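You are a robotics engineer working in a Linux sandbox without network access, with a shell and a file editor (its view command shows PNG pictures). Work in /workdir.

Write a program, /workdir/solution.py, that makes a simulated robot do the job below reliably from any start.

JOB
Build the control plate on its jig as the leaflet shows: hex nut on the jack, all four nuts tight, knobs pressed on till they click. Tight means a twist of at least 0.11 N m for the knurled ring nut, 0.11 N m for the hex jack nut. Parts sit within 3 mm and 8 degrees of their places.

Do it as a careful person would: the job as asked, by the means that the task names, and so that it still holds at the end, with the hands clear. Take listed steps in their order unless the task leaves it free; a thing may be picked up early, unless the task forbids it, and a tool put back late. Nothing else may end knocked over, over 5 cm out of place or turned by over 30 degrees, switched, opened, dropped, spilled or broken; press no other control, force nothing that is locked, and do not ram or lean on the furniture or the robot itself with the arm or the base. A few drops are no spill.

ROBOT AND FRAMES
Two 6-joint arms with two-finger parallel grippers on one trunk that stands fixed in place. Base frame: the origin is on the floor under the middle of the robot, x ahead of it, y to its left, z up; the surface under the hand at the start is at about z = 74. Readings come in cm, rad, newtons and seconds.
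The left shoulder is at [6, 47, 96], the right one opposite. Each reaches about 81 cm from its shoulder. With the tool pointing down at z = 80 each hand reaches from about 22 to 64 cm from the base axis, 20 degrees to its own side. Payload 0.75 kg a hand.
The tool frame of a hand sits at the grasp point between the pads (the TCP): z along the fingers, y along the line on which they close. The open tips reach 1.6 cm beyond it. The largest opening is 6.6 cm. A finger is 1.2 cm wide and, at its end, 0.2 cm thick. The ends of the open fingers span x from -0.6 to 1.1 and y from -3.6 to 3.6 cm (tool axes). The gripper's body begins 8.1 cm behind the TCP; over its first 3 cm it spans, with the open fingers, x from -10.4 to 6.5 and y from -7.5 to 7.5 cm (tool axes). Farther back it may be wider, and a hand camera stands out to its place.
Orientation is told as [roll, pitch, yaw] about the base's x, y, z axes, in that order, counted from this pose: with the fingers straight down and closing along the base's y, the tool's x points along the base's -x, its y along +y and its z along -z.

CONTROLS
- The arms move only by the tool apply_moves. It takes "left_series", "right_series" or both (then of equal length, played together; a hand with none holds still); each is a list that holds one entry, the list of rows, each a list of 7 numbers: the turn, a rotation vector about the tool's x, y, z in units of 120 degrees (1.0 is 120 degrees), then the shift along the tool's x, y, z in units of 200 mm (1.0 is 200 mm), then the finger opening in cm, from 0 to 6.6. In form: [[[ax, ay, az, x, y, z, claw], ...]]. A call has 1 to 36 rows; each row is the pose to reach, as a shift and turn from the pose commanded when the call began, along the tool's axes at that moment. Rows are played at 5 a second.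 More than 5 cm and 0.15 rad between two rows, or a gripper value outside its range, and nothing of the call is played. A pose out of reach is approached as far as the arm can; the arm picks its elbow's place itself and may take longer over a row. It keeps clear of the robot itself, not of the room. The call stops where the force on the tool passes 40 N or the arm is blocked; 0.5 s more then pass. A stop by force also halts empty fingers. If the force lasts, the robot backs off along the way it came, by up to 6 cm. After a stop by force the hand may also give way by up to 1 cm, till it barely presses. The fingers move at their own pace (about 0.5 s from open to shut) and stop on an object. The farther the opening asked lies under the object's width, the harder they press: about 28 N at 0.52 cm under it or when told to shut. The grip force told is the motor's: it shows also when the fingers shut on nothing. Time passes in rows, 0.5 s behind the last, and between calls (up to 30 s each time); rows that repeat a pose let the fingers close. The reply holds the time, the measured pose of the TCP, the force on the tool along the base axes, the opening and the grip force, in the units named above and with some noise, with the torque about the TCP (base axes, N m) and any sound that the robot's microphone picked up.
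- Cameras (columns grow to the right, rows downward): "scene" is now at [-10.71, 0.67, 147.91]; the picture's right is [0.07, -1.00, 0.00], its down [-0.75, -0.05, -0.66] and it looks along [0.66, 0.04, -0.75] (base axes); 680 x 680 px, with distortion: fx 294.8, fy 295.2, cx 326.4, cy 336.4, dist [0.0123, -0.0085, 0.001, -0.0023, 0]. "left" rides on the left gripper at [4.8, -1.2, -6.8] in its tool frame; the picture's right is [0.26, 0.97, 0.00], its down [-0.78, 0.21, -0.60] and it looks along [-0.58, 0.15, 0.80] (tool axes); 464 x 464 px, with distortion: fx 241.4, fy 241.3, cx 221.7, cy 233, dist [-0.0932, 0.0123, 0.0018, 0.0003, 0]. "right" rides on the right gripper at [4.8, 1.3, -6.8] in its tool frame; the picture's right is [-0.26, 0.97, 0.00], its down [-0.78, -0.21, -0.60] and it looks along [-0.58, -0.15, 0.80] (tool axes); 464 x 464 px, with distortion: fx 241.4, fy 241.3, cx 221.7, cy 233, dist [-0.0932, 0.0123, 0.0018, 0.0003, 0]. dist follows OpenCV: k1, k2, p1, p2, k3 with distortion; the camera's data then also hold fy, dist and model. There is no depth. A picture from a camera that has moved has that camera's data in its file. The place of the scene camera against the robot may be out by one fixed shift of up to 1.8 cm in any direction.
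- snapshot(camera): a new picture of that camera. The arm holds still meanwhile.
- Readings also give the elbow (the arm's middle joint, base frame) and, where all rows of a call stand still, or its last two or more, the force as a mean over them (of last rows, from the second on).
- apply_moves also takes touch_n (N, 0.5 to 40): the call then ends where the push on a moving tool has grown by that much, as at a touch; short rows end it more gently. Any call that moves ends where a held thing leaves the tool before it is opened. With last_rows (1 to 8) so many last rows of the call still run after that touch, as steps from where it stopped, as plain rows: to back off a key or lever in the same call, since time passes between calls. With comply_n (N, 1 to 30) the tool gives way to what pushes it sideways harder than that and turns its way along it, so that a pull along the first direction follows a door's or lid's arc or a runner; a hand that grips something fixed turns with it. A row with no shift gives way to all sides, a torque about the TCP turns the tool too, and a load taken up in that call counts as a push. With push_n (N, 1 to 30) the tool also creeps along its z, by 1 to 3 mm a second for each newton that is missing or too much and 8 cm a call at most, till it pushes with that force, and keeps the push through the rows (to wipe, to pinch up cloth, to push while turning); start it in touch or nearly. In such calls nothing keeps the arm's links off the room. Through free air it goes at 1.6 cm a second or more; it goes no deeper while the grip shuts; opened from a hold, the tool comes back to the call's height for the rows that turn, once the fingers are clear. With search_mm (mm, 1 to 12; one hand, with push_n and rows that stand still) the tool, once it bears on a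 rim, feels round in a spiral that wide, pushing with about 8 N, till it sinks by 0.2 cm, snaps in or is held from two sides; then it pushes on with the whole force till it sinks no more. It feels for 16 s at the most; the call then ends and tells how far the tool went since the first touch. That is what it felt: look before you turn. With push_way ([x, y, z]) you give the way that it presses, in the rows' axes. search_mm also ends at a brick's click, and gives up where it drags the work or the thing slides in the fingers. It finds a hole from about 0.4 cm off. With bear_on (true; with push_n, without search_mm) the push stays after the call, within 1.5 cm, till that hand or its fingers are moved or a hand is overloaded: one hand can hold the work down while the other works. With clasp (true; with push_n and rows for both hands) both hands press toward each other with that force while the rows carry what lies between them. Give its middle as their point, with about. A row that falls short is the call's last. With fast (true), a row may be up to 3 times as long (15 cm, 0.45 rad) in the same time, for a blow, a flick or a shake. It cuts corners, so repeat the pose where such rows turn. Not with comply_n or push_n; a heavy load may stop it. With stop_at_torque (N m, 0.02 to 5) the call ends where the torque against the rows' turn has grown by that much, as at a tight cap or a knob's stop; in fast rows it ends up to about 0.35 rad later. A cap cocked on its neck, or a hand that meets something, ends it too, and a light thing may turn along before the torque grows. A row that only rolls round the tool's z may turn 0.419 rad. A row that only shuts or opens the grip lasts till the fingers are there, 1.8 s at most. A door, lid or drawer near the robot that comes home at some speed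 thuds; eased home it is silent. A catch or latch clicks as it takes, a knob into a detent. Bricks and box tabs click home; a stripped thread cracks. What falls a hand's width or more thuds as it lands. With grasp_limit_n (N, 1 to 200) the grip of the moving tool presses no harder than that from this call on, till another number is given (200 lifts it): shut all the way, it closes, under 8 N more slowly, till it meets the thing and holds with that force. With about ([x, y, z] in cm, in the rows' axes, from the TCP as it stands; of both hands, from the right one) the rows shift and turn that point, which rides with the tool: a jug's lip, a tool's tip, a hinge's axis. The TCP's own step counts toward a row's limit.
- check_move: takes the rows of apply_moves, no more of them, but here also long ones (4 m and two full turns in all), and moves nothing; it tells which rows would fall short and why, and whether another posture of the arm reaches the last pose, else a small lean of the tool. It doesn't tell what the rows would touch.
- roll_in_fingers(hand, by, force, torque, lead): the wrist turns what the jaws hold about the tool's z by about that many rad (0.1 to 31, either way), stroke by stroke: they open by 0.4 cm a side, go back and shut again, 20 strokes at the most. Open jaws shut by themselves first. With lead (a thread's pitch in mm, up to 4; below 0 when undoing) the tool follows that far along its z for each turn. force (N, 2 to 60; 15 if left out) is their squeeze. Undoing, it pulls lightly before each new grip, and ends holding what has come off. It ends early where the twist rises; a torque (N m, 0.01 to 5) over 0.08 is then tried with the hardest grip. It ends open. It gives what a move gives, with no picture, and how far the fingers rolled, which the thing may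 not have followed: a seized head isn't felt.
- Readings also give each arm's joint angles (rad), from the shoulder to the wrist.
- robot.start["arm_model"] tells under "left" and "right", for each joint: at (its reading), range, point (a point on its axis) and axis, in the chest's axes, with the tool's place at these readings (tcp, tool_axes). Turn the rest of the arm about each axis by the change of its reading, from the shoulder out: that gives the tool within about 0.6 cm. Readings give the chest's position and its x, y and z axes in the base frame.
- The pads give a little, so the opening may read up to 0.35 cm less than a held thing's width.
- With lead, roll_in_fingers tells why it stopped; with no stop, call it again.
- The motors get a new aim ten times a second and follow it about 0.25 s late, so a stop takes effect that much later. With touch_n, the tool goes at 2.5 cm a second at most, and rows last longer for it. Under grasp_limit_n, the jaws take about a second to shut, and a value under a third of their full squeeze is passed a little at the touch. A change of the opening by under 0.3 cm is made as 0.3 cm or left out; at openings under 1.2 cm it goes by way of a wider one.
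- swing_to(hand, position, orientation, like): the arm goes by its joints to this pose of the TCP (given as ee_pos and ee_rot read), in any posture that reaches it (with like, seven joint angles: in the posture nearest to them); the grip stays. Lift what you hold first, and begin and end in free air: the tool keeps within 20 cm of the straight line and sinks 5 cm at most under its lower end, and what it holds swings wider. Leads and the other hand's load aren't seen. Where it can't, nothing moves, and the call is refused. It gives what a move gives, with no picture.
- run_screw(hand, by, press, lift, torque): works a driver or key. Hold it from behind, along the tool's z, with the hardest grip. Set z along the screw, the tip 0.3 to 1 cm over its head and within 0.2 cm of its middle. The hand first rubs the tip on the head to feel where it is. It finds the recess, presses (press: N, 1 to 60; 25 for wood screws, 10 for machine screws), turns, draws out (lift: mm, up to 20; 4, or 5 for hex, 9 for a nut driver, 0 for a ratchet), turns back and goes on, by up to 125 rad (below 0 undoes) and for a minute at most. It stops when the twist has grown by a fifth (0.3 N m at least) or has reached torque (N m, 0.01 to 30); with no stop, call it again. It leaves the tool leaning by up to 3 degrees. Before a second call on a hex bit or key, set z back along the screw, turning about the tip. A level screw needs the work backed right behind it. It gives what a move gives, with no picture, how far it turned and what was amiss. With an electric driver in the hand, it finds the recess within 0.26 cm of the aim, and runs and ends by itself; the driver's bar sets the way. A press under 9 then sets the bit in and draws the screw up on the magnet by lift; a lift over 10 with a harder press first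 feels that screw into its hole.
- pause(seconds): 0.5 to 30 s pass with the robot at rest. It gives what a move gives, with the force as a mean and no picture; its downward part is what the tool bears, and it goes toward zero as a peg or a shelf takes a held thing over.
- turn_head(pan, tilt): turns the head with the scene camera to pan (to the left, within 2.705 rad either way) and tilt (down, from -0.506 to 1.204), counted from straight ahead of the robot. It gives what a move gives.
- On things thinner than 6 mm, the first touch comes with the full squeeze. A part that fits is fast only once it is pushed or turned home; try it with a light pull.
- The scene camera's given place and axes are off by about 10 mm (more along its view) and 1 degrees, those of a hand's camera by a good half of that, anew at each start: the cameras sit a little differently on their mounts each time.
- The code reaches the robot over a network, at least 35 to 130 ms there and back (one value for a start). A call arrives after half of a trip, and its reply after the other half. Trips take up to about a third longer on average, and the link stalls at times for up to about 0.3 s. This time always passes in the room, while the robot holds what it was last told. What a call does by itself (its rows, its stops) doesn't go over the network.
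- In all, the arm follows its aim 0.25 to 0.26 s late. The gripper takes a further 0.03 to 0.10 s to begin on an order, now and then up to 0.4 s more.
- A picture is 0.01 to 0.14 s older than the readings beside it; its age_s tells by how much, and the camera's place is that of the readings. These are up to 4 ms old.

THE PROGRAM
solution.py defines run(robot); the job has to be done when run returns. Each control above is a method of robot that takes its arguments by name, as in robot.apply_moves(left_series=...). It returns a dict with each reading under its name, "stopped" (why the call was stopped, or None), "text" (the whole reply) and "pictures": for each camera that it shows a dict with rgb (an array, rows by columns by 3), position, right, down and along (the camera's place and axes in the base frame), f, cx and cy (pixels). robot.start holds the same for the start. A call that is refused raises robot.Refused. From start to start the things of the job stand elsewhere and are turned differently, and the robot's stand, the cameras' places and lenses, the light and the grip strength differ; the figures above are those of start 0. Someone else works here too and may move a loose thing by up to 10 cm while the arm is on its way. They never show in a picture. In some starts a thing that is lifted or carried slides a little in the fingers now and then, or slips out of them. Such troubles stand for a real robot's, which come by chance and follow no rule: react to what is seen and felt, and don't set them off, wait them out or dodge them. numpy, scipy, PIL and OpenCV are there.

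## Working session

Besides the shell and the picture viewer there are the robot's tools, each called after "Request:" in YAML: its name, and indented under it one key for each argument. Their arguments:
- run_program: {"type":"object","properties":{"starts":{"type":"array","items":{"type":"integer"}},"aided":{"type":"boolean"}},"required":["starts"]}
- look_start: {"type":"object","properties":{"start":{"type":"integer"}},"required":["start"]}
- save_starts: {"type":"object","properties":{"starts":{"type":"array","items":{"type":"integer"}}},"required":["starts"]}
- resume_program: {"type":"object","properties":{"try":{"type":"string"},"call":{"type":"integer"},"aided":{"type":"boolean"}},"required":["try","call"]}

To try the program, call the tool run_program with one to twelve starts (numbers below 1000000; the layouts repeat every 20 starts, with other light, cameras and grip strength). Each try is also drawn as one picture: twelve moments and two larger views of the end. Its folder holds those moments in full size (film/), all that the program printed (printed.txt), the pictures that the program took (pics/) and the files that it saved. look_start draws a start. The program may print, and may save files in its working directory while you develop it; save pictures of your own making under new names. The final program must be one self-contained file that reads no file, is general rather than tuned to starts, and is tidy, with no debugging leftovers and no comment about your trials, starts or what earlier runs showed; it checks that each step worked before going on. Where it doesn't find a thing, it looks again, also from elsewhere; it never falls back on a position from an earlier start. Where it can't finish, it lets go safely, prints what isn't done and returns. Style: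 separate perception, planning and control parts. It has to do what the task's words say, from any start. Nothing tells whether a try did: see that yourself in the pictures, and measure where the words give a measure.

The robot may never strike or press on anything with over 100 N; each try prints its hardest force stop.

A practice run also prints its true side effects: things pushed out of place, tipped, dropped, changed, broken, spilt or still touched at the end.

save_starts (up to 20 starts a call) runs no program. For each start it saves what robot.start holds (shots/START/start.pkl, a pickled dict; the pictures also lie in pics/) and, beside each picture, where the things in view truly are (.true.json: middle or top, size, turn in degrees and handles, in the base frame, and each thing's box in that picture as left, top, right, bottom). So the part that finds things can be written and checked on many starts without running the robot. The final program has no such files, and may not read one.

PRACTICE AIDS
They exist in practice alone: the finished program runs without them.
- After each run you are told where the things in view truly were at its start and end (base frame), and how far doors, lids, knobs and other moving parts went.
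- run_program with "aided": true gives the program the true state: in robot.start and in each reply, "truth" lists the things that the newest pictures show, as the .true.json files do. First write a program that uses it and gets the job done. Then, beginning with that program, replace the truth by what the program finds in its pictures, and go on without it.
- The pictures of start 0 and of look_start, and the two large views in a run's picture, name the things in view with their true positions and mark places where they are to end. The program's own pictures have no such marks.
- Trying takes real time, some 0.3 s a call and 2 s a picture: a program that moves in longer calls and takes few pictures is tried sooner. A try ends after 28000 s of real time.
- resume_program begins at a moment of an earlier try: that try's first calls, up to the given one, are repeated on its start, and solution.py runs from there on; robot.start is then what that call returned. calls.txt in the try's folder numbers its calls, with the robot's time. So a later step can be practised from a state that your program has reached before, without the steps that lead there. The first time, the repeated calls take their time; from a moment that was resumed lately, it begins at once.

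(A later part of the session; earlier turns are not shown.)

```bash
                left = arm.sink(goal, point)
        return floor + left <= passed

    def put(self, target, gate=None, extra=0.3):
        """Lower the held part, past a rim at the height gate, and let it go; gives the part as it was left."""
        arm, kind, obstacles = self.arm, self.held, self.obstacles()
        above = UP * (max(0.1, (gate or 0) - target[2, 3]) + 0.8)

        def plan():
            cost, turned, gap = plan_setting(arm, obstacles, kind, self.grip, target, extra)
            if np.isinf(cost):
                raise Trouble(f"the {kind.name} cannot be set down as it is held")
            return shifted(turned @ inverse(self.grip), UP * gap)

        goal = plan()
        self.go(arm, shifted(goal, above))
        if self.look_at_load() < 0.42 and gate:
            raise Trouble(f"the {kind.name} is not to be seen in the fingers")
        for attempt in range(4):
            before, goal = goal, plan()
            if attempt or norm(untwist(goal @ inverse(before), arm.tip) * [1, 1, 1, 8, 8, 8]) > 0.4:
                arm.move(shifted(arm.tool, UP * 1.0), shifted(goal, above + UP * 0.3), shifted(goal, above), pace=0.6)
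                if not attempt:
                    self.look_at_load()
                    goal = plan()
            if self.lower(goal, gate):
                part = self.load
                self.let_go()
                return part
            self.look_at_load()
            self.anchor_load(gate)
        raise Trouble(f"the {kind.name} does not go into its place")

    def set_aside(self):
        """Put the held part down on the free spot that suits its grip best."""
        arm, obstacles, kind = self.arm, self.obstacles(), self.held
        self.rise(2.5)
        self.look_at_load()
        places = [place for place in waysides(self.arms, obstacles, kind) if place[2, 3] != PEG_TOP]
        settings = [plan_setting(arm, obstacles, kind, self.grip, place, 1.5, kind is not PLATE) for place in places]
        cost, target, _ = min(settings, key=lambda setting: setting[0])
        if np.isfinite(cost):
            return self.put(target, extra=1.5)
        tool = plan_look(arm, obstacles, places[0][:3, 3], 5)
        lowest = carry(tool, np.vstack([carry(self.grip, kind.shape.corners), hand_points(arm.opening)]))[:, 2].min()
        self.go(arm, shifted(tool, UP * (places[0][2, 3] + 0.8 - lowest)))
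        arm.sink(shifted(arm.tool, -UP * 0.7))
        part = self.load
        self.let_go()
        return part

    def let_go(self):
        self.arm.relax()
        if self.holds() or self.held is None:
            self.arm.grip(self.arm.opening + 1.2)
        self.held = None
        self.rise(2.6)

    def poise_over(self, part, height, opening):
        """Bring the finger tips just over a point on a part's axis; gives the tool pose that touches it."""
        point = carry(part.T, UP * height)
        arm, table = self.nearest_arm(point), upright(point - UP * KNOB.grip_height) @ grasps(KNOB)[0]
        cost, _ = rate_poses(arm, self.obstacles(part), KNOB, table, 0.1)
        if np.isinf(cost.min()):
            raise Trouble(f"the {part.kind.name} is out of reach")
        goal = table.reshape(-1, 4, 4)[cost.argmin()]
        self.go(arm, shifted(goal, UP * (SHAFT_TOP + 2 - point[2])), opening)
        self.look()
        arm.move(shifted(goal, UP * 0.7), pace=0.8)
        arm.glide(shifted(goal, UP * 0.2))
        return goal

    def tamp(self, part):
        """Press lightly on a part that sits too high, with a finger on either side of its post."""
        goal = self.poise_over(part, {POT: 1.28, JACK: 2.2}.get(part.kind, part.kind.height), 1.3)
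        self.arm.sink(shifted(goal, -UP * 0.8), firmness=0.6)
        self.arm.wiggle(0.05, 0.05, turns=2)
        self.arm.relax()
        self.rise(2.6)
        self.arm.grip(3.2)

    def press_home(self, knob):
        """Press a knob down with shut fingers until it clicks."""
        self.poise_over(knob, KNOB.height, 0)
        arm = self.arm
        clicks, start = arm.clicks, arm.tip
        for _ in range(24):
            stopped = arm.play([arm.order + arm.bearing(0.3) + arm.steps((start - arm.tip) * [0.5, 0.5, 0])] * 2)
            note('press', arm.tip, arm.force, stopped, arm.clicks > clicks)
            if stopped or arm.clicks > clicks or start[2] - arm.tip[2] > 1:
                break
        arm.relax()
        self.rise(1.5)
        arm.grip(3.2)
        if arm.clicks == clicks:
            raise Trouble("the knob does not click")

    def stroke(self, nut, torque, slow, most=np.inf):
        """Grip a nut and turn it clockwise: how far it went, and why it stopped short, if it did."""
        arm, width = self.arm, nut.kind.grip_width
        height = max(nut.T[2, 3], NUT_SEAT + 0.17)
        start, arc, sway = plan_stroke(arm, nut, height)
        if norm(arm.tip - nut.middle) > 0.9:
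            self.go(arm, shifted(start, UP * 2.5), width + SPREAD_TO_TURN)
            self.look()
            arm.move(shifted(start, UP * 0.6), pace=0.8)
        else:
            back = wrap(yaw_of(start @ inverse(arm.tool)) - 2.5) + 2.5
            arm.check(arm.follow(arm.circling(nut.middle, back, 0.36, sway), free=False, fast=True))
        for _ in range(3):
            miss = arm.glide(start, sideways=0.13 if nut.turned else 0.08, over=0.1, under=height - NUT_SEAT - 0.04)
            arm.grip(0)
            note('regrip', miss, arm.opening, arm.tip)
            if -0.32 < arm.opening - width < -0.02 or -0.02 <= arm.opening - width < 0.2 and arm.tip[2] > NUT_SEAT + 0.15:
                break
            arm.grip(width + SPREAD_TO_TURN)
            self.rise(1.0)
        else:
            raise Trouble(f"the fingers missed the {nut.kind.name}")
        roll = arm.q[5]
        route = arm.circling(nut.middle, -min(arc, most), 0.13 if slow else 0.36, sway)
        stopped = arm.screw(route, 0.2, fast=not slow, stop_at_torque=torque)
        gone = arm.q[5] - roll
        note('stroke', slow, torque, sway, arc, gone, bool(stopped), arm.moment, arm.tip, arm.force, arm.opening, (arm.q - arm.order)[5])
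        z = max(nut.T[2, 3] - LEAD * gone * (nut.turned > 3), NUT_SEAT)
        nut.T, nut.turned = upright([*nut.T[:2, 3], z], yaw_of(arm.tool @ pose(R=FINGERS_DOWN))), nut.turned + gone
        arm.relax(width + SPREAD_TO_TURN)
        return gone, stopped

    def look_at_nut(self, nut):
        view = self.look()
        seen = refit(view, nut, loose(0.04, 0.12, 0.02, 0.05), FIXTURES + self.bench.bodies(nut), swing=0.54)
        note('nut', nut.turned, seen.score, seen.T[:3, 3], np.degrees(tilt_of(seen.T)), yaw_of(inverse(nut.T) @ seen.T))
        SHOW(view, [seen], 'nut')
        if seen.score < 0.35:
            raise Trouble(f"the {nut.kind.name} is not to be seen on its post")
        nut.T = upright(seen.T[:3, 3], yaw_of(seen.T))

    def screw_down(self, nut):
        """Run a nut down until it is seated, then tighten it in short strokes until the twist stops two of them."""
        self.choose(self.nearest_arm(nut.middle))
        limit, unseen, jams = nut.turned + 70, 0.0, 0
        while nut.turned < limit and jams < 5:
            gone, stopped = self.stroke(nut, SEATING_TORQUE, slow=nut.T[2, 3] < NUT_SEAT + 0.13)
            unseen += gone
            if stopped or unseen > 9:
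                self.look_at_nut(nut)
                unseen = 0.0
            jams += bool(stopped)
            if stopped and nut.T[2, 3] < NUT_SEAT + 0.22:
                stops = 0
                for _ in range(4):
                    stops += "torque" in (self.stroke(nut, TIGHT_TORQUE, True, 0.9)[1] or "")
                    if stops == 2:
                        self.rise(2.6)
                        return
                    self.look_at_nut(nut)
        raise Trouble(f"the {nut.kind.name} does not get tight")


# ============================================================ the job

BENCH_SPOTS = [(-9, 22), (9, 24), (12, 8), (-9, 6), (-9, -10), (10, -8)]
BOARD_SPOTS = [(0, -18), (8, -18)]
MOST_TROUBLES, MOST_TASKS = 8, 120


class Job:
    """Builds the control plate, always doing the first thing that is wanting."""

    def __init__(self, robot):
        self.robot, self.bench = robot, Bench()
        self.hands = Hands(robot, self.bench)
        self.steps = [step for stage in STAGES for step in stage]
        self.askew = collections.Counter()      # how often a part on the jig has been seen to sit badly
        self.fastened = set()                   # tight nuts, and knobs that have clicked

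    def set_up(self):
        hands = self.hands
        for arm in hands.arms:
            arm.swing(arm.cal.joints(hands.waiting_place(arm)))
        station = find_station(View(self.robot.start["pictures"]["scene"]))
        for pan in (0, 0.35, -0.35):
            if station is None:
                self.robot.turn_head(pan=pan, tilt=0.9)
                station = find_station(View(self.robot.snapshot(camera="scene")["pictures"]["scene"]))
        if station is None:
            raise Trouble("the jig is not to be seen")
        self.bench.loose.append(Part(PLATE, pose(PLATE_STAND)))
        base = inverse(station)
        for arm in hands.arms:
            arm.cal.base = base
            hands.calibrate(arm)
            base = arm.cal.base
            for x, y in BENCH_SPOTS:
                if (y > 0) == (arm.side == "left"):
                    self.survey((x, y), TALL_PARTS, 19, arm=arm)
        for spot in BOARD_SPOTS:
            self.survey(spot, RINGS, 8, arm=arm)
        self.steps = plan_order(hands.arms)

    # ---- looking for parts

    def survey(self, spot, kinds, distance, roll=0.0, arm=None):
        point = np.array([*spot[:2], 0.0])
        view = self.hands.look_at(arm or self.hands.nearest_arm(point), point, distance, roll)
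        self.bench.take_in(view, kinds, point, 1.1 * distance + 1)

    def retrieve(self, kind, spot):
        """Look for a part that was lost near a spot."""
        known = len(self.bench.all(kind))
        for distance, roll in ((9, 0.0), (13, 1.6), (13, -1.6)):
            self.survey(spot, (kind,), distance, roll)
            if len(self.bench.all(kind)) > known:
                return

    def search(self, kind):
        """Look over the bench until a loose part of a kind is known."""
        spots = BOARD_SPOTS * (kind in RINGS) + BENCH_SPOTS
        for distance, roll in ((8 if kind in RINGS else 19, 0.0), (13, 1.6), (13, -1.6)):
            for spot in spots:
                if self.bench.all(kind):
                    return
                self.survey(spot, RINGS if kind in RINGS else TALL_PARTS, distance, roll)
        if not self.bench.all(kind):
            raise Trouble(f"no {kind.name} is to be found")

    def note_down(self, part):
        """Remember a part that was set aside, looking for it if it is not seen there."""
        view = self.hands.look(part)
        z = max(level for level in (0, PEG_TOP, PLATE_STAND[2]) if level < part.T[2, 3] + 0.05 + 0.3 * (part.kind is PLATE))
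        expected = Part(part.kind, upright([*part.T[:2, 3], part.T[2, 3] * 0 + z], yaw_of(part.T)))
        seen = refit(view, expected, loose(0.2, 0.01, 0.002, 0.08), FIXTURES + self.bench.bodies(), shift=8)
        note('put', part.kind.name, seen.score, seen.T[:3, 3])
        SHOW(view, [seen], 'put')
        if seen.score > 0.45:
            self.bench.loose.append(seen)
        else:
            self.retrieve(part.kind, part.middle)

    # ---- checking the work

    def sight(self, colours, step, closely, yaw=0.0):
        part = self.bench.built.get(step)
        expected = part or Part(step.kind, step.pose(step.rest, yaw))
        return sight_step(colours, step, expected, FIXTURES + self.bench.bodies(part), closely)

    def record(self, step, verdict, seen):
        """Take in what was seen of a step's part."""
        built = self.bench.built
        if verdict == MISSING:
            built.pop(step, None)
            self.fastened.discard(step)
        elif verdict != HIDDEN:
            part = built.setdefault(step, seen)
            exact = verdict == ASKEW or step.kind in NUTS + (KNOB,)
            part.T = seen.T if exact else step.pose(step.rest)
            self.bench.loose = [other for other in self.bench.loose
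                                if other.kind is not step.kind or norm(other.middle - part.middle) > 1]
        self.askew[step] = self.askew[step] + 1 if verdict == ASKEW else 0

    def inspect(self, step):
        """Look closely, from up to three sides, whether a step's part sits in its place."""
        point, sightings = step.pose(step.rest)[:3, 3], {}
        arm, was_built = self.hands.nearest_arm(point), step in self.bench.built
        for roll, tilt in ((0, 0), (0.9, 0.2), (-0.9, -0.2)):
            view = self.hands.look_at(arm, point, 5, roll, deg(18), tilt)
            verdict, seen = self.sight(Colours(view, []), step, True)
            again, sightings[verdict] = verdict in sightings, seen
            if verdict == SEATED or again and verdict != HIDDEN:
                break
        verdict = next(verdict for verdict in (SEATED, ASKEW, MISSING, HIDDEN) if verdict in sightings)
        note('INSPECTED', step.kind.name, step.y, verdict)
        self.record(step, verdict, sightings[verdict])
        if verdict == MISSING and was_built:
            self.retrieve(step.kind, point)

    def review(self, view, latest=None):
        """Check all that a view shows of the work, and inspect what is in doubt."""
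        colours, doubts = Colours(view, []), []
        for step, part in self.bench.built.items():
            if step is latest or step in self.fastened or self.is_locked(step):
                continue
            under = latest is not None and latest.covers(step)
            closely = under and step.kind is POT and latest.kind in (PLATE, WASHER) and norm(part.middle - view.eye) < 15
            verdict, _ = self.sight(colours, step, closely)
            if verdict in (ASKEW, MISSING) or verdict == HIDDEN and under and step.kind is WASHER:
                doubts.append(step)
        for step in doubts:
            note('DOUBT', step.kind.name, step.y)
            self.inspect(step)

    def uppermost(self, step):
        """The step whose part has to come off first to lay a step's place bare, or else that step."""
        covers = [other for other in self.bench.built if other.covers(step)]
        return self.uppermost(max(covers, key=lambda other: other.rest)) if covers else step

    def is_locked(self, step):
        """Whether a nut that has been turned holds a step's part down."""
        top = self.uppermost(step)
        return top is not step and (top in self.fastened or self.bench.built[top].turned > 0)

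    # ---- the tasks

    def plan(self, step):
        """The best carry of any part that suits a step, seen from near by."""
        hands, checked, goal = self.hands, [], step.pose(step.release)
        for _ in range(8):
            self.search(step.kind)
            parts = checked or self.bench.all(step.kind)
            plan = min((plan_carry(hands.arms, hands.obstacles(part), part, goal) for part in parts),
                       key=lambda plan: plan.cost)
            note('plan', step.kind.name, plan.cost, plan.arm.side, plan.part.T[:3, 3], np.degrees(np.arccos(-(plan.part.T @ plan.grasp)[2, 2])), plan.touch, plan.direct, plan.target[:3, 3])
            if checked or step.kind is PLATE:
                if np.isinf(plan.cost):
                    raise Trouble(f"the {step.kind.name} cannot be taken")
                return plan
            self.survey(plan.part.middle, RINGS + TALL_PARTS, 7, arm=plan.arm if np.isfinite(plan.cost) else None)
            checked = [part for part in self.bench.all(step.kind) if norm(part.middle - plan.part.middle) < 2]
        raise Trouble(f"no {step.kind.name} is to be found")

    def fetch(self, step):
        """Bring a part to its place on the jig, or to a wayside on the way there."""
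        hands, plan = self.hands, self.plan(step)
        hands.pick(plan)
        if not plan.direct:
            self.note_down(hands.put(plan.target, PIN_TOP if plan.target[2, 3] > 1 else None))
            return
        left = hands.put(plan.target, step.gate)
        view = hands.look(left)
        verdict, seen = self.sight(Colours(view, []), step, True, yaw_of(left.T))
        if verdict == SEATED:
            self.record(step, verdict, seen)
        else:
            self.bench.built[step] = Part(step.kind, step.pose(step.rest, yaw_of(left.T)))
            self.inspect(step)
        self.review(view, step if step in self.bench.built else None)

    def tamp(self, step):
        self.hands.tamp(self.bench.built[step])
        self.inspect(step)

    def take_off(self, step):
        """Take a part off the jig again."""
        hands, part = self.hands, self.bench.built.pop(step)
        self.bench.loose.append(part)
        obstacles = hands.obstacles(part)
        plan = plan_carry(hands.arms, obstacles, part, waysides(hands.arms, obstacles, part.kind)[0])
        if np.isinf(plan.cost):
            raise Trouble(f"the {step.kind.name} cannot be taken off")
        hands.pick(plan)
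        self.askew[step] = 0
        self.note_down(hands.set_aside())

    def fasten(self, step):
        part = self.bench.built[step]
        if step.kind is KNOB:
            self.hands.press_home(part)
        else:
            self.hands.screw_down(part)
        self.fastened.add(step)
        self.review(self.hands.look())

    def next_task(self):
        """The first thing that is wanting and can be done, with its step; None when there is none."""
        built = self.bench.built
        for step in self.steps:
            top = self.uppermost(step)
            if self.is_locked(step) or step in self.fastened:
                continue
            if step not in built:
                return (self.fetch, step) if top is step else (self.take_off, top)
            if self.askew[step] and not built[step].turned:
                return (self.tamp, step) if top is step and self.askew[step] < 3 else (self.take_off, top)
            if step.kind in NUTS + (KNOB,):
                return self.fasten, step
        return None

    def recover(self, step):
        """Get the hand empty and clear, and find again what it has lost."""
        hands = self.hands
        for _ in range(4):
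            try:
                if hands.arm is None:
                    return
                spot, lost = hands.arm.tip, None if hands.holds() else hands.held
                if hands.holds():
                    self.note_down(hands.set_aside())
                else:
                    hands.let_go()
                    if step in self.bench.built or norm((spot - step.pose(0)[:3, 3])[:2]) < 2.5 + 5 * (step.kind is PLATE):
                        self.inspect(step)
                if lost and step not in self.bench.built:
                    self.retrieve(lost, spot)
                return
            except Trouble as trouble:
                note('TROUBLE in recovery', trouble)
                continue
        raise Trouble("the hand does not get free")

    def build(self):
        troubles = collections.Counter()
        for _ in range(MOST_TASKS):
            if self.next_task() is None:
                return
            task, step = self.next_task()
            CHECK(self, task.__name__, step)
            try:
                task(step)
            except Trouble as trouble:
                note('TROUBLE', trouble)
                troubles[step] += 1
                if troubles[step] >= MOST_TROUBLES:
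                    raise
                self.recover(step)
        raise Trouble("the parts keep coming off")
''')
sub(j,'SEATING_TORQUE, FINAL_TORQUE = 0.13, 0.19','''SEATING_TORQUE, TIGHT_TORQUE = 0.08, 0.14
LEAD = 0.012                                # how far a nut goes down for each rad''')
sub(j,"z = max(level for level in (0, PEG_TOP, PLATE_STAND[2]) if level < part.T[2, 3] + 0.05 + 0.3 * (part.kind is PLATE))\n        expected = Part(part.kind, upright([*part.T[:2, 3], part.T[2, 3] * 0 + z], yaw_of(part.T)))",
 "z = PLATE_STAND[2] if part.kind is PLATE else PEG_TOP * any(norm(part.T[:3, 3] - peg) < 0.8 for peg in PEGS)\n        expected = Part(part.kind, upright([*part.T[:2, 3], z], yaw_of(part.T)))")
sub(m,'''        self.kind, self.T, self.score, self.distance = kind, T, score, distance
''','''        self.kind, self.T, self.score, self.distance = kind, T, score, distance
        self.turned = 0.0               # how far a nut has been screwed on
''')
open(p,'a').write('''

def plan_order(arms):
    """All steps in the leaflet's order; nuts within easy reach come first, as they steady the work for the rest."""
    def stretch(step):
        tool = step.pose(step.rest) @ hold(0, 0, 0)
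        return min(norm(arm.beyond_reach(tool)) for arm in arms) * (step.kind in NUTS)

    return [step for stage in STAGES for step in sorted(stage, key=stretch)]
''')
E
python /tmp/e.py && cat > dev/main.py <<'E'
from harness import *
import traceback,json,sys
cv2.setNumThreads(1)
def shown(view,parts,tag,crop=True):
    items=[(p.kind.shape,p.T,(0,255,0)) for p in parts]
    if crop and parts[0].kind is not PLATE: im=overlay(view,items,3,parts[0].middle,70 if parts[0].kind in RINGS else 90); im=cv2.resize(im,(420,420),interpolation=cv2.INTER_AREA)
    else: im=overlay(view,items,1)
    cv2.putText(im,f'{core.CALLS[0]} {tag}',(4,30),0,.55,(0,255,255),2); cv2.imwrite(f'o{core.CALLS[0]:04d}_{tag}.jpg',im,[1,88])
    B=JOB[0].bench
    d=dict(T=view.T,tool=view.tool,opening=view.opening,parts=[(p.kind.name,p.T) for p in parts],bodies=[(p.kind.name,p.T) for p in B.built.values()],loose=[(p.kind.name,p.T) for p in B.loose],focal=view.focal,centre=view.centre,lens=view.lens,png=cv2.imencode('.png',view.rgb)[1])
    pickle.dump(d,open(f'v{core.CALLS[0]:04d}_{tag}.pkl','wb'))
KINDS={k.name:k for k in RINGS+TALL_PARTS+(PLATE,)}
ALL=[s for st in STAGES for s in st]
def kind_of(n): return KINDS[n]
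def step_of(i): return ALL[i]
core.Kind.__reduce__=lambda s:(kind_of,(s.name,))
core.Step.__reduce__=lambda s:(step_of,(ALL.index(s),))
JOB=[None]; TR=[None]; STOP=[None]; T0=time.time()
class Enough(Exception): pass
def check(job,task,step):
    for a in job.hands.arms: a.reply={k:v for k,v in a.reply.items() if k!='pictures'}
    pickle.dump((core.CALLS[0],job),open(f'ck{core.CALLS[0]:04d}.pkl','wb')); note('TASK',task,step.kind.name,step.y,'t',TIME[0],'cpu',round(time.process_time()),'real',round(time.time()-T0))
    if STOP[0] and STOP[0](task,step): raise Enough()
TIME=[0]
_take=Arm.take
def take(s,reply):
    _take(s,reply); TIME[0]=reply.get('time_s')
    if TR[0] and hasattr(s,'order'):
        names=[];f=sys._getframe(1)
        while f and len(names)<4: names.append(f.f_code.co_name); f=f.f_back
        pickle.dump(dict(n=core.CALLS[0],side=s.side,who=names,q=s.q,order=s.order.copy(),tip=s.tip,force=s.force,moment=s.moment,opening=s.opening,used=s.play_used.copy(),lag=s.lag.copy(),t=TIME[0],stopped=reply.get('stopped')),TR[0]); TR[0].flush()
Arm.take=take
def start(robot,path=None):
    robot=begin(robot); core.SHOWN[0]=shown; core.CHECKS[0]=check; TR[0]=open('trace.pkl','wb')
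    if path:
        job=load(path); job.robot=job.hands.robot=robot
        for a in job.hands.arms: a.robot=robot
    else: job=Job(robot)
    JOB[0]=job
    return job
def run(robot):
    path=None; s=os.getcwd().split('start')[-1]
    if robot.start['time_s']>0: path=json.load(open('/workdir/dev/resume.json'))[s]
    job=start(robot,path)
    import opts
    STOP[0]=lambda task,step: opts.stop(int(s),task,step,job)
    try:
        if not path: job.set_up()
        opts.before(int(s),job)
        job.build(); job.hands.park(); note('DONE'); print('DONE',core.CALLS[0],'calls'); opts.after(int(s),job)
    except Enough: note('ENOUGH'); opts.after(int(s),job)
    except Exception as e:
        note('FAILED',traceback.format_exc()); print('FAILED',repr(e))
E
cat > dev/opts.py <<'E'
from harness import *
def stop(s,task,step,job): return False
def before(s,job): pass
def after(s,job): pass
E
dev/build.sh; cat > /tmp/t.py <<'E'
import sys; sys.path.insert(0,'/workdir/dev')
from harness import *
class R: pass
r=R(); r.start=pickle.load(open('/workdir/shots/2/start.pkl','rb'))
arm=Arm(r,'right')
for jig,y,kind in(((50,-5),2.1,RING_NUT),((50,-10),6.3,RING_NUT),((45,-5),2.1,RING_NUT),((45,5),-6.3,HEX_NUT),((45,-3.3),2.1,RING_NUT),((51,-4),2.1,RING_NUT)):
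    arm.cal.base=pose((-jig[0],-jig[1],-74)); nut=Part(kind,upright((0,y,3.6),.3))
    start,arc,sway=plan_stroke(arm,nut,3.6); arm.q=arm.cal.joints(start); P=carry(inverse(start),nut.middle)
    print(jig,y,'arc',round(arc,2),sway,'lean',np.degrees(np.arccos(-start[2,2])).round(1),'q',arm.q.round(2),'P',P.round(2))
    for q in [arm.q]+arm.circling(nut.middle,-arc,arc/3.9,sway):
        T=arm.cal.tool(q); print('   ',(q-arm.q).round(3),(carry(T,P)-nut.middle).round(2),'padtilt',np.degrees(T[2,1]).round(1),'low',carry(T,hand_points(1.66))[:,2].min().round(2))
E
python /tmp/t.py
```

```text
(50, -5) 2.1 arc 1.81 2.2 lean 10.8 q [ 0.76 -0.25  0.4   0.11  1.26 -0.97] P [ 0.57 -0.01  1.35]
    [0. 0. 0. 0. 0. 0.] [ 0. -0.  0.] padtilt -3.5 low 3.49
    [ 0.005  0.     0.    -0.023 -0.009  0.458] [ 0.    0.   -0.02] padtilt -0.0 low 3.53
    [ 0.029  0.     0.    -0.112 -0.014  0.957] [ 0.01  0.01 -0.07] padtilt -0.0 low 3.48
    [ 0.054  0.     0.    -0.201 -0.01   1.455] [ 0.    0.   -0.02] padtilt -0.1 low 3.53
    [ 6.600e-02  0.000e+00  0.000e+00 -2.490e-01  1.000e-03  1.927e+00] [-0.01 -0.01  0.04] padtilt 2.6 low 3.54
(50, -10) 6.3 arc 2.14 2.2 lean 9.3 q [ 0.75 -0.25  0.4   0.11  1.3  -1.13] P [ 0.57 -0.01  1.34]
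    [0. 0. 0. 0. 0. 0.] [0. 0. 0.] padtilt -3.5 low 3.49
    [ 0.004 -0.     0.    -0.022 -0.012  0.541] [ 0.    0.   -0.02] padtilt -0.0 low 3.53
    [ 0.028 -0.     0.    -0.11  -0.018  1.12 ] [ 0.01  0.   -0.07] padtilt -0.0 low 3.48
    [ 0.052 -0.     0.    -0.197 -0.012  1.697] [ 0.   -0.   -0.02] padtilt -0.0 low 3.53
    [ 6.500e-02 -0.000e+00  0.000e+00 -2.460e-01  1.000e-03  2.253e+00] [-0.01 -0.    0.05] padtilt 2.8 low 3.54
(45, -5) 2.1 arc 5.2 0.0 lean 0.0 q [ 0.85 -0.3   0.5   0.    1.37 -2.6 ] P [0.24 0.   1.35]
    [0. 0. 0. 0. 0. 0.] [ 0. -0.  0.] padtilt -0.0 low 3.6
    [ 0.     0.     0.     0.005 -0.012  1.299] [-0. -0. -0.] padtilt -0.6 low 3.58
    [ 0.     0.     0.    -0.006 -0.02   2.601] [-0. -0. -0.] padtilt -0.3 low 3.58
    [ 0.     0.     0.    -0.017 -0.012  3.903] [-0.  0. -0.] padtilt 0.4 low 3.58
    [ 0.     0.     0.    -0.012  0.     5.202] [-0.  0. -0.] padtilt 0.6 low 3.59
(45, 5) -6.3 arc 5.18 0.0 lean 1.6 q [ 0.87 -0.25  0.41 -0.    1.39 -2.57] P [ 0.24 -0.    1.35]
    [0. 0. 0. 0. 0. 0.] [ 0. -0. -0.] padtilt -0.9 low 3.58
    [-0.     0.     0.     0.005 -0.013  1.293] [ 0. -0. -0.] padtilt -2.1 low 3.55
    [ 0.    -0.     0.    -0.006 -0.021  2.589] [-0. -0. -0.] padtilt -0.3 low 3.56
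    [-0.     0.     0.    -0.017 -0.013  3.886] [-0. -0. -0.] padtilt 2.0 low 3.55
    [-0.     0.     0.    -0.012  0.     5.18 ] [-0.  0. -0.] padtilt 1.4 low 3.57
(45, -3.3) 2.1 arc 5.2 0.0 lean 1.9 q [ 0.87 -0.26  0.41 -0.    1.38 -2.6 ] P [ 0.24 -0.    1.35]
    [0. 0. 0. 0. 0. 0.] [ 0. -0.  0.] padtilt -1.0 low 3.57
    [-0.     0.    -0.     0.005 -0.013  1.298] [ 0. -0. -0.] padtilt -2.4 low 3.55
    [ 0.     0.     0.    -0.006 -0.021  2.601] [-0. -0. -0.] padtilt -0.3 low 3.56
    [ 0.    -0.     0.    -0.017 -0.013  3.904] [-0. -0. -0.] padtilt 2.3 low 3.54
    [ 0.     0.     0.    -0.012 -0.     5.203] [-0.  0. -0.] padtilt 1.5 low 3.56
(51, -4) 2.1 arc 1.34 2.2 lean 14.4 q [ 0.76 -0.24  0.4   0.12  1.19 -0.74] P [ 0.56 -0.01  1.37]
    [0. 0. 0. 0. 0. 0.] [ 0. -0.  0.] padtilt -3.5 low 3.49
    [ 0.005 -0.     0.    -0.025 -0.006  0.341] [ 0.    0.01 -0.03] padtilt -0.1 low 3.52
    [ 0.031  0.     0.    -0.119 -0.01   0.727] [ 0.01  0.01 -0.09] padtilt -0.1 low 3.46
    [ 0.057 -0.     0.    -0.212 -0.007  1.113] [ 0.01  0.   -0.03] padtilt -0.1 low 3.52
    [ 0.068  0.    -0.    -0.256  0.     1.466] [-0.01 -0.01  0.03] padtilt 2.5 low 3.54
```

```bash
cd /workdir; ls; wc -l src/*.py; cat src/0_dev.py src/1_geometry.py src/2_models.py
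```

```text
dev
old
pics
runs
shots
solution.py
src
start0
v
    17 src/0_dev.py
   186 src/1_geometry.py
   185 src/2_models.py
   163 src/3_view.py
   273 src/4_find.py
   379 src/5_arm.py
   131 src/6_see.py
   225 src/7_plan.py
   574 src/8_job.py
  2133 total
def note(*a):
    import numpy as np
    def f(x):
        if isinstance(x,np.ndarray): return np.array2string(x,precision=3,suppress_small=True,max_line_width=250)
        if isinstance(x,(float,np.floating)): return f'{x:.3f}'
        return str(x)
    line=' '.join([f'[{CALLS[0]}]']+[f(x) for x in a])
    if LOG[0] is None: print(line)
    else: LOG[0].write(line+'\n'); LOG[0].flush()
CALLS=[0]; LOG=[None]
LAGS=[]
SHOWN=[None]
def SHOW(*a):
    if SHOWN[0]: SHOWN[0](*a)
CHECKS=[None]
def CHECK(*a):
    if CHECKS[0]: CHECKS[0](*a)
import collections
import functools
import itertools

import cv2
import numpy as np
from scipy.spatial import ConvexHull
from scipy.spatial.transform import Rotation

X_AXIS, Y_AXIS, UP = np.eye(3)
deg = np.radians
norm = np.linalg.norm


class Trouble(Exception):
    """A step did not work."""


# ============================================================ geometry

def turn(vector):
    return cv2.Rodrigues(np.asarray(vector, float).reshape(3, 1))[0]


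def turn_vector(R):
    return Rotation.from_matrix(R).as_rotvec()


def pose(position=(0, 0, 0), R=None):
    T = np.eye(4)
    T[:3, 3] = position
    if R is not None:
        T[:3, :3] = R
    return T


def upright(position, yaw=0.0):
    return pose(position, turn(UP * yaw))


def inverse(T):
    return pose(-T[:3, :3].T @ T[:3, 3], T[:3, :3].T)


def carry(T, points):
    return np.asarray(points, float) @ T[:3, :3].T + T[:3, 3]


def twist(step, pivot):
    """The motion that turns by step[3:] about pivot and shifts by step[:3]."""
    R = turn(step[3:])
    return pose(pivot - R @ pivot + step[:3], R)


def untwist(T, pivot):
    return np.r_[carry(T, pivot) - pivot, turn_vector(T[:3, :3])]


def shifted(T, shift):
    return pose(shift) @ T


def unit(v):
    return v / (norm(v, axis=-1, keepdims=True) + 1e-12)


def wrap(angle, period=2 * np.pi):
    return (angle + period / 2) % period - period / 2


def yaw_of(T):
    return np.arctan2(T[1, 0] - T[0, 1], T[0, 0] + T[1, 1])


def tilt_of(T):
    return np.arccos(np.clip(T[2, 2], -1, 1))


def circle(radius, x=0.0, y=0.0, sides=24):
    a = np.arange(sides) * 2 * np.pi / sides
    if sides > 6:
        radius *= 1 + (np.pi / sides) ** 2 / 3
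    return np.c_[x + radius * np.cos(a), y + radius * np.sin(a)]


def rectangle(x0, x1, y0, y1):
    return np.array([[x0, y0], [x1, y0], [x1, y1], [x0, y1]], float)


def level(outline, z):
    return np.c_[outline, np.full(len(outline), z)]


def fill(size, points):
    """A mask of the convex hull of (column, row) points."""
    hull = cv2.convexHull(np.rint(np.clip(points, -2000, 2000) * 16).astype(np.int32))
    return cv2.fillConvexPoly(np.zeros(size, np.uint8), hull, 1, shift=4) > 0


class Solid:
    """A convex body, with sample points along its edges and along rims drawn on its faces."""

    def __init__(self, corners, tone=None, step=0.25, rims=()):
        self.corners, self.tone, self.rims = np.asarray(corners, float), tone, rims
        hull = ConvexHull(self.corners)
        faces = hull.equations
        self.planes = faces[np.unique(faces.round(6), axis=0, return_index=True)[1]]
        self.middle = self.corners.mean(0)
        self.radius = norm(self.corners - self.middle, axis=1).max()
        edges = []
        for i, (simplex, neighbours) in enumerate(zip(hull.simplices, hull.neighbors)):
            for k, j in enumerate(neighbours):
                if i < j and faces[i, :3] @ faces[j, :3] < 0.99999:
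                    edges.append((*self.corners[np.delete(simplex, k)], faces[i, :3], faces[j, :3]))
        for rim, normal in rims:
            edges += [(a, b, normal, normal) for a, b in zip(rim, np.roll(rim, 1, 0))]
        points, spans, normals = [], [], []
        for a, b, n1, n2 in edges:
            count = max(1, int(norm(b - a) / step + 0.8))
            points += [a + (b - a) * (k + 0.5) / count for k in range(count)]
            spans += [(b - a) / count] * count
            normals += [(n1, n2)] * count
        self.points, self.spans, self.normals = map(np.array, (points, spans, normals))
        bend = (self.normals[:, 0] * self.normals[:, 1]).sum(1)
        self.sharp = (bend < 0.7) | (bend > 0.99999)

    def shows(self, eye):
        """Which edge samples are outline or crease as seen from eye."""
        front = np.einsum("nkj,nj->nk", self.normals, eye - self.points) > 0
        return (front[:, 0] != front[:, 1]) | (front[:, 0] & self.sharp)

    def entry(self, eye, points, margin=0.0):
        """The share of the way from eye to each point at which it enters the solid, else inf."""
        way = points - eye
        t = np.clip(way @ (self.middle - eye) / (way * way).sum(1), 0, 1)
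        near = norm(eye + t[:, None] * way - self.middle, axis=1) < self.radius + 2 * margin + 0.02
        share = np.full(len(points), np.inf)
        if near.any():
            rate = way[near] @ self.planes[:, :3].T
            t = -(self.planes[:, :3] @ eye + self.planes[:, 3] - margin) / np.where(rate == 0, 1e-12, rate)
            first, last = np.where(rate < 0, t, 0).max(1), np.where(rate >= 0, t, 1).min(1)
            share[near] = np.where(first < np.minimum(last, 1), first, np.inf)
        return share

    def distance(self, points):
        return (points @ self.planes[:, :3].T + self.planes[:, 3]).max(1)


def prism(outline, z0, z1, tone=None, holes=(), step=0.25, through=False):
    rims = [(level(h, z1), UP) for h in holes] + [(level(h, z0), -UP) for h in holes if through]
    return Solid(np.vstack([level(outline, z0), level(outline, z1)]), tone, step, rims)


def lathe(profile, tone, step=0.15):
    return Solid(np.vstack([level(circle(r), z) for r, z in profile]), tone, step)


class Shape:
    """A rigid body made of convex solids."""

    def __init__(self, solids):
        self.solids = solids
        self.points = np.vstack([s.points for s in solids])
        self.spans = np.vstack([s.spans for s in solids])
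        self.corners = np.vstack([s.corners for s in solids])
        self.middle = (self.corners.min(0) + self.corners.max(0)) / 2
        self.radius = norm(self.corners - self.middle, axis=1).max()

    def entries(self, eye, points, margin=0.0):
        return np.array([s.entry(eye, points, margin) for s in self.solids])

    def hides(self, eye, points, margin=0.0):
        way = unit(points - eye)
        near = norm(np.cross(way, self.middle - eye), axis=1) < self.radius + 2 * margin + 0.02
        hidden = np.zeros(len(points), bool)
        if near.any():
            hidden[near] = np.isfinite(self.entries(eye, points[near], margin)).any(0)
        return hidden

    def shows(self, eye):
        index = np.flatnonzero(np.concatenate([s.shows(eye) for s in self.solids]))
        return index[~self.hides(eye, self.points[index], -0.004)]

    def distance(self, points):
        return np.min([s.distance(points) for s in self.solids], axis=0)


# ============================================================ the station and its parts
# The work frame has its origin on the bench under the middle of the jig, x away from the robot.

BENCH_HEIGHT = 74.0
POST_Y = (6.3, 2.1, -2.1, -6.3)             # three pots and the jack
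BLOCK_TOP, LOW_BLOCK_TOP, BOARD_TOP = 2.48, 1.64, 0.5
POT_FLOOR, JACK_FLOOR = 1.8, 0.78
PLATE_SEAT, WASHER_SEAT, NUT_SEAT, KNOB_SEAT = 3.08, 3.28, 3.43, 4.03
BUSHING_TOP, SHAFT_TOP, PIN_TOP = 3.88, 4.98, 1.92
PLATE_STAND = np.array([12.0, 0.0, 1.7])
PEG_X = (-2.6, 1.8, 6.2, 10.6)
WASHER_PEG_Y, NUT_PEG_Y, PEG_TOP = -15.9, -21.5, 1.6
PEGS = [np.array([x, y, PEG_TOP]) for y in (WASHER_PEG_Y, NUT_PEG_Y) for x in PEG_X]
LEANING = pose((1.17, 0, -0.52), turn(Y_AXIS * deg(41)))     # a ring that leans on a peg
BENCH = (-20.0, 19.0)                       # from its front edge to the leaflets
LEAFLET_FOOT, LEAFLET_SLANT = 18.0, 0.65
BOARD = (-5.97, 13.97, -23.97, -13.03)


def jig_solids():
    screws = [circle(0.32, x, y, 12) for x in (-2.2, 2.2) for y in (-10.41, 10.41)]
    pockets = [circle(1.24, 0, y, 32) for y in POST_Y[:3]]
    socket = rectangle(-0.86, 0.86, POST_Y[3] - 1.01, POST_Y[3] + 1.01)
    pins = [prism(circle(0.12, -1.77, y + side, 8), BLOCK_TOP, 2.97, "brass")
            for y in POST_Y[:3] for side in (-1.05, 1.05)]
    return [prism(rectangle(-3.39, 3.39, -11.48, 11.48), 0, 0.77, "walnut", screws, 0.4),
            prism(rectangle(-2.59, 2.59, -4.2, 8.6), 0.77, BLOCK_TOP - 0.02, "walnut", pockets, 0.4),
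            prism(rectangle(-1.97, 1.97, -8.58, -4.2), 0.77, LOW_BLOCK_TOP - 0.02, "walnut", [socket], 0.3),
            *pins]


def board_solids():
    screws = [circle(0.32, x, y, 12) for x in (-5.3, 13.3) for y in (-23.29, -13.7)]
    solids = [prism(rectangle(*BOARD), 0, BOARD_TOP - 0.02, "wood", screws, 0.5)]
    for x in PEG_X:
        for y in (WASHER_PEG_Y, NUT_PEG_Y):
            solids += [prism(circle(0.58, x, y, 12), BOARD_TOP, PEG_TOP - 0.04, "wood", step=0.4),
                       prism(circle(0.27, x, y, 8), PEG_TOP - 0.04, PIN_TOP, "wood", step=0.4)]
    return solids


def pot_solids():
    lugs = [prism(rectangle(-2.49, -1.96, y - 0.145, y + 0.145), 0.9, 0.97, "brass", step=0.15)
            for y in (-0.52, 0, 0.52)]
    return [prism(circle(1.2, sides=32), 0, 1.08, "steel"),
            prism(circle(0.82), 1.08, 1.28, "steel"),
            lathe([(0.447, 1.28), (0.447, 1.9), (0.3, 2.08)], "steel"),
            prism(circle(0.275, sides=16), 2.08, 3.18, "brass", step=0.15),
            prism(rectangle(-1.96, -0.8, -0.79, 0.79), 0.9, 1.03, "orange", step=0.15), *lugs]


def jack_solids():
    return [prism(rectangle(-0.78, 0.78, -0.93, 0.93), 0, 2.09, "black", step=0.15),
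            prism(circle(0.795), 2.09, 2.2, "steel"),
            lathe([(0.445, 2.2), (0.445, 2.85), (0.34, 3.05)], "steel"),
            prism(circle(0.275, sides=16), 3.0, 3.1, "black")]


def plate_solids():
    a = np.linspace(0, np.pi, 17)
    end = np.c_[1.8 * np.cos(a), 7.6 + 1.8 * np.sin(a)]
    holes = [circle(0.48, 0, y, 16) for y in POST_Y] + [circle(0.18, 0, y, 10) for y in (-8.51, 8.51)]
    return [prism(np.vstack([end, -end]), 0, 0.2, "steel", holes, 0.4, through=True)]


def ring_solids(outline, hole, height, tone):
    return [prism(outline, 0, height, tone, [circle(hole, sides=20)], 0.15, through=True)]


class Kind:
    """A sort of part: its shape, where the finger tips take it and how it may be turned."""

    def __init__(self, name, solids, grip_width, grip_height, leeway, easy_lean, period=None):
        self.name, self.shape = name, Shape(solids)
        self.grip_width, self.grip_height = grip_width, grip_height
        self.leeway = leeway            # how much higher the tips may take it, or let it go
        self.easy_lean = deg(easy_lean)
        self.period = period            # turn after which it looks the same; None if round
        self.height = self.shape.corners[:, 2].max()
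        self.falls = []                 # how it may lie on a level top when it has toppled


class Part:
    """A part at pose T; score tells how well it was seen, and from how far."""

    def __init__(self, kind, T, score=0.0, distance=0.0):
        self.kind, self.T, self.score, self.distance = kind, T, score, distance
        self.turned = 0.0               # how far a nut has been screwed on

    @property
    def middle(self):
        return carry(self.T, UP * self.kind.height / 2)

    @property
    def body(self):
        return self.kind.shape, self.T


class Relief:
    """The height of the highest thing over each cell of the bench."""

    CELL, CORNER, SIZE = 0.15, np.array([-30.0, -50.0]), (480, 700)

    def __init__(self, bodies=()):
        self.grid = np.zeros(self.SIZE, np.float32)
        for shape, T in bodies:
            for solid in shape.solids:
                corners = carry(T, solid.corners)
                cells = (corners[:, :2] - self.CORNER) / self.CELL
                low = np.maximum(cells.min(0).astype(int), 0)
                patch = self.grid[low[0]:max(0, int(cells[:, 0].max()) + 2), low[1]:max(0, int(cells[:, 1].max()) + 2)]
                if patch.size:
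                    np.maximum(patch, fill(patch.shape, (cells - low)[:, ::-1]) * corners[:, 2].max(), out=patch)

    @classmethod
    def cells(cls, points):
        index = np.clip(np.rint((points[..., :2] - cls.CORNER) / cls.CELL).astype(int), 0, np.array(cls.SIZE) - 1)
        return index[..., 0], index[..., 1]

    def at(self, points):
        return self.grid[self.cells(points)]


STATION = Shape(jig_solids() + board_solids())
STAND = Shape([prism(rectangle(10.4, 13.6, -8.55, 8.55), 0, 0.2, "wood", step=0.5),
               prism(rectangle(11.2, 12.8, -7.6, 7.6), 0.2, 1.7, "wood", step=0.5)])
PLATFORM = Shape([prism(rectangle(0, 20, -45, 45), 0, 82.9, step=20)])      # the robot's own, in the base frame
FIXTURES = [(STATION, np.eye(4)), (STAND, np.eye(4))]
POT = Kind("pot", pot_solids(), 0.89, 1.48, 0.1, 16, 2 * np.pi)
JACK = Kind("jack", jack_solids(), 0.89, 2.4, 0.1, 16, np.pi)
PLATE = Kind("plate", plate_solids(), 3.6, -0.2, 0.3, 30, np.pi)
WASHER = Kind("washer", ring_solids(circle(0.89, sides=32), 0.48, 0.15, "brass"), 1.78, -0.12, 0.22, 20)
RING_NUT = Kind("ring nut", ring_solids(circle(0.83, sides=32), 0.45, 0.4, "black"), 1.66, -0.05, 0.2, 22)
HEX_NUT = Kind("hex nut", ring_solids(circle(0.866, sides=6), 0.46, 0.4, "steel"), 1.6, -0.05, 0.2, 22, np.pi / 3)
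KNOB = Kind("knob", [lathe(((0.98, 0), (0.98, 1.45), (0.7, 1.67), (0.3, 1.79)), "cream")], 1.96, 0.35, 0.5, 20)
RINGS, TALL_PARTS = (WASHER, RING_NUT, HEX_NUT), (POT, JACK, KNOB)
NUTS = (RING_NUT, HEX_NUT)


class Step:
    """One part's way onto the jig, told by the heights of its underside."""

    def __init__(self, kind, y, gate, release, rest, slack, tilt):
        self.kind, self.y = kind, y
        self.gate = gate                # where it may catch on a rim
        self.release = release          # where it is let go
        self.rest = rest                # where it then comes to rest
        self.slack, self.tilt = slack, deg(tilt)    # how much higher, and how tilted, it may be seen there

    def pose(self, z, yaw=0.0):
        return upright((0, self.y, z), yaw)

    def covers(self, other):
        return self.rest > other.rest and (self.y == other.y or PLATE in (self.kind, other.kind))


# The leaflet's stages, in their order; within a stage the order is free.
STAGES = ([Step(POT, y, BLOCK_TOP, POT_FLOOR, POT_FLOOR, 0.16, 3) for y in POST_Y[:3]],
          [Step(JACK, POST_Y[3], LOW_BLOCK_TOP, JACK_FLOOR, JACK_FLOOR, 0.16, 3.5)],
          [Step(PLATE, 0, SHAFT_TOP, 3.4, PLATE_SEAT, 0.14, 2.5)],
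          [Step(WASHER, y, SHAFT_TOP, 3.65, WASHER_SEAT, 0.2, 7) for y in POST_Y[:3]]
          + [Step(WASHER, POST_Y[3], BUSHING_TOP, 3.55, WASHER_SEAT, 0.2, 7)],
          [Step(RING_NUT, y, SHAFT_TOP, 3.95, 3.85, 0.35, 15) for y in (POST_Y[1], POST_Y[2], POST_Y[0])]
          + [Step(HEX_NUT, POST_Y[3], None, 3.75, 3.9, 0.25, 10)],
          [Step(KNOB, y, SHAFT_TOP, 4.25, KNOB_SEAT, 0.5, 10) for y in POST_Y[:3]])

# The hand, in its tool frame.
TIP_Z, TIP_X0, TIP_X1 = 1.55, -0.1, 0.87
TIP = np.array([(TIP_X0 + TIP_X1) / 2, 0, TIP_Z])
FINGER_END = np.array([(TIP_X1, 0, TIP_Z), (TIP_X0, 0, TIP_Z), (TIP_X1, 0.21, TIP_Z), (TIP_X0, 0.21, TIP_Z),
                       (1.68, 0.39, -2.5), (-1.56, 0.39, -2.5), (1.68, 1.99, -2.5), (-1.56, 1.2, -2.5)])
FINGER_ROOT = np.vstack([FINGER_END[4:], [(3.4, 0.7, -5.5), (3.4, 3.2, -5.5), (-2.6, 0.7, -5.5), (-2.6, 2.6, -5.5),
                                          (2.0, 0.8, -8.1), (2.0, 3.2, -8.1), (-2.6, 0.8, -8.1), (-2.6, 3.2, -8.1)]])
HAND_BODY = Shape([prism(rectangle(-2.8, 3.0, -7.5, 7.5), -13, -8.1, step=1.5),
                   prism(rectangle(3.0, 6.5, -2.8, 2.8), -11, -6.6, step=1.5),
                   prism(rectangle(-10.4, -2.8, -2.6, 2.6), -13, -8.1, step=1.5)])
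FINGER = Shape([Solid(FINGER_END, "black", 0.12), Solid(FINGER_ROOT, "black", 1.0)])
OTHER_FINGER = Shape([Solid(s.corners * [1, -1, 1], "black", step) for s, step in zip(FINGER.solids, (0.12, 1.0))])


def fingers_at(tool, opening):
    """Both fingers as (shape, pose)."""
    return [(FINGER, tool @ pose((0, opening / 2, 0))), (OTHER_FINGER, tool @ pose((0, -opening / 2, 0)))]
```

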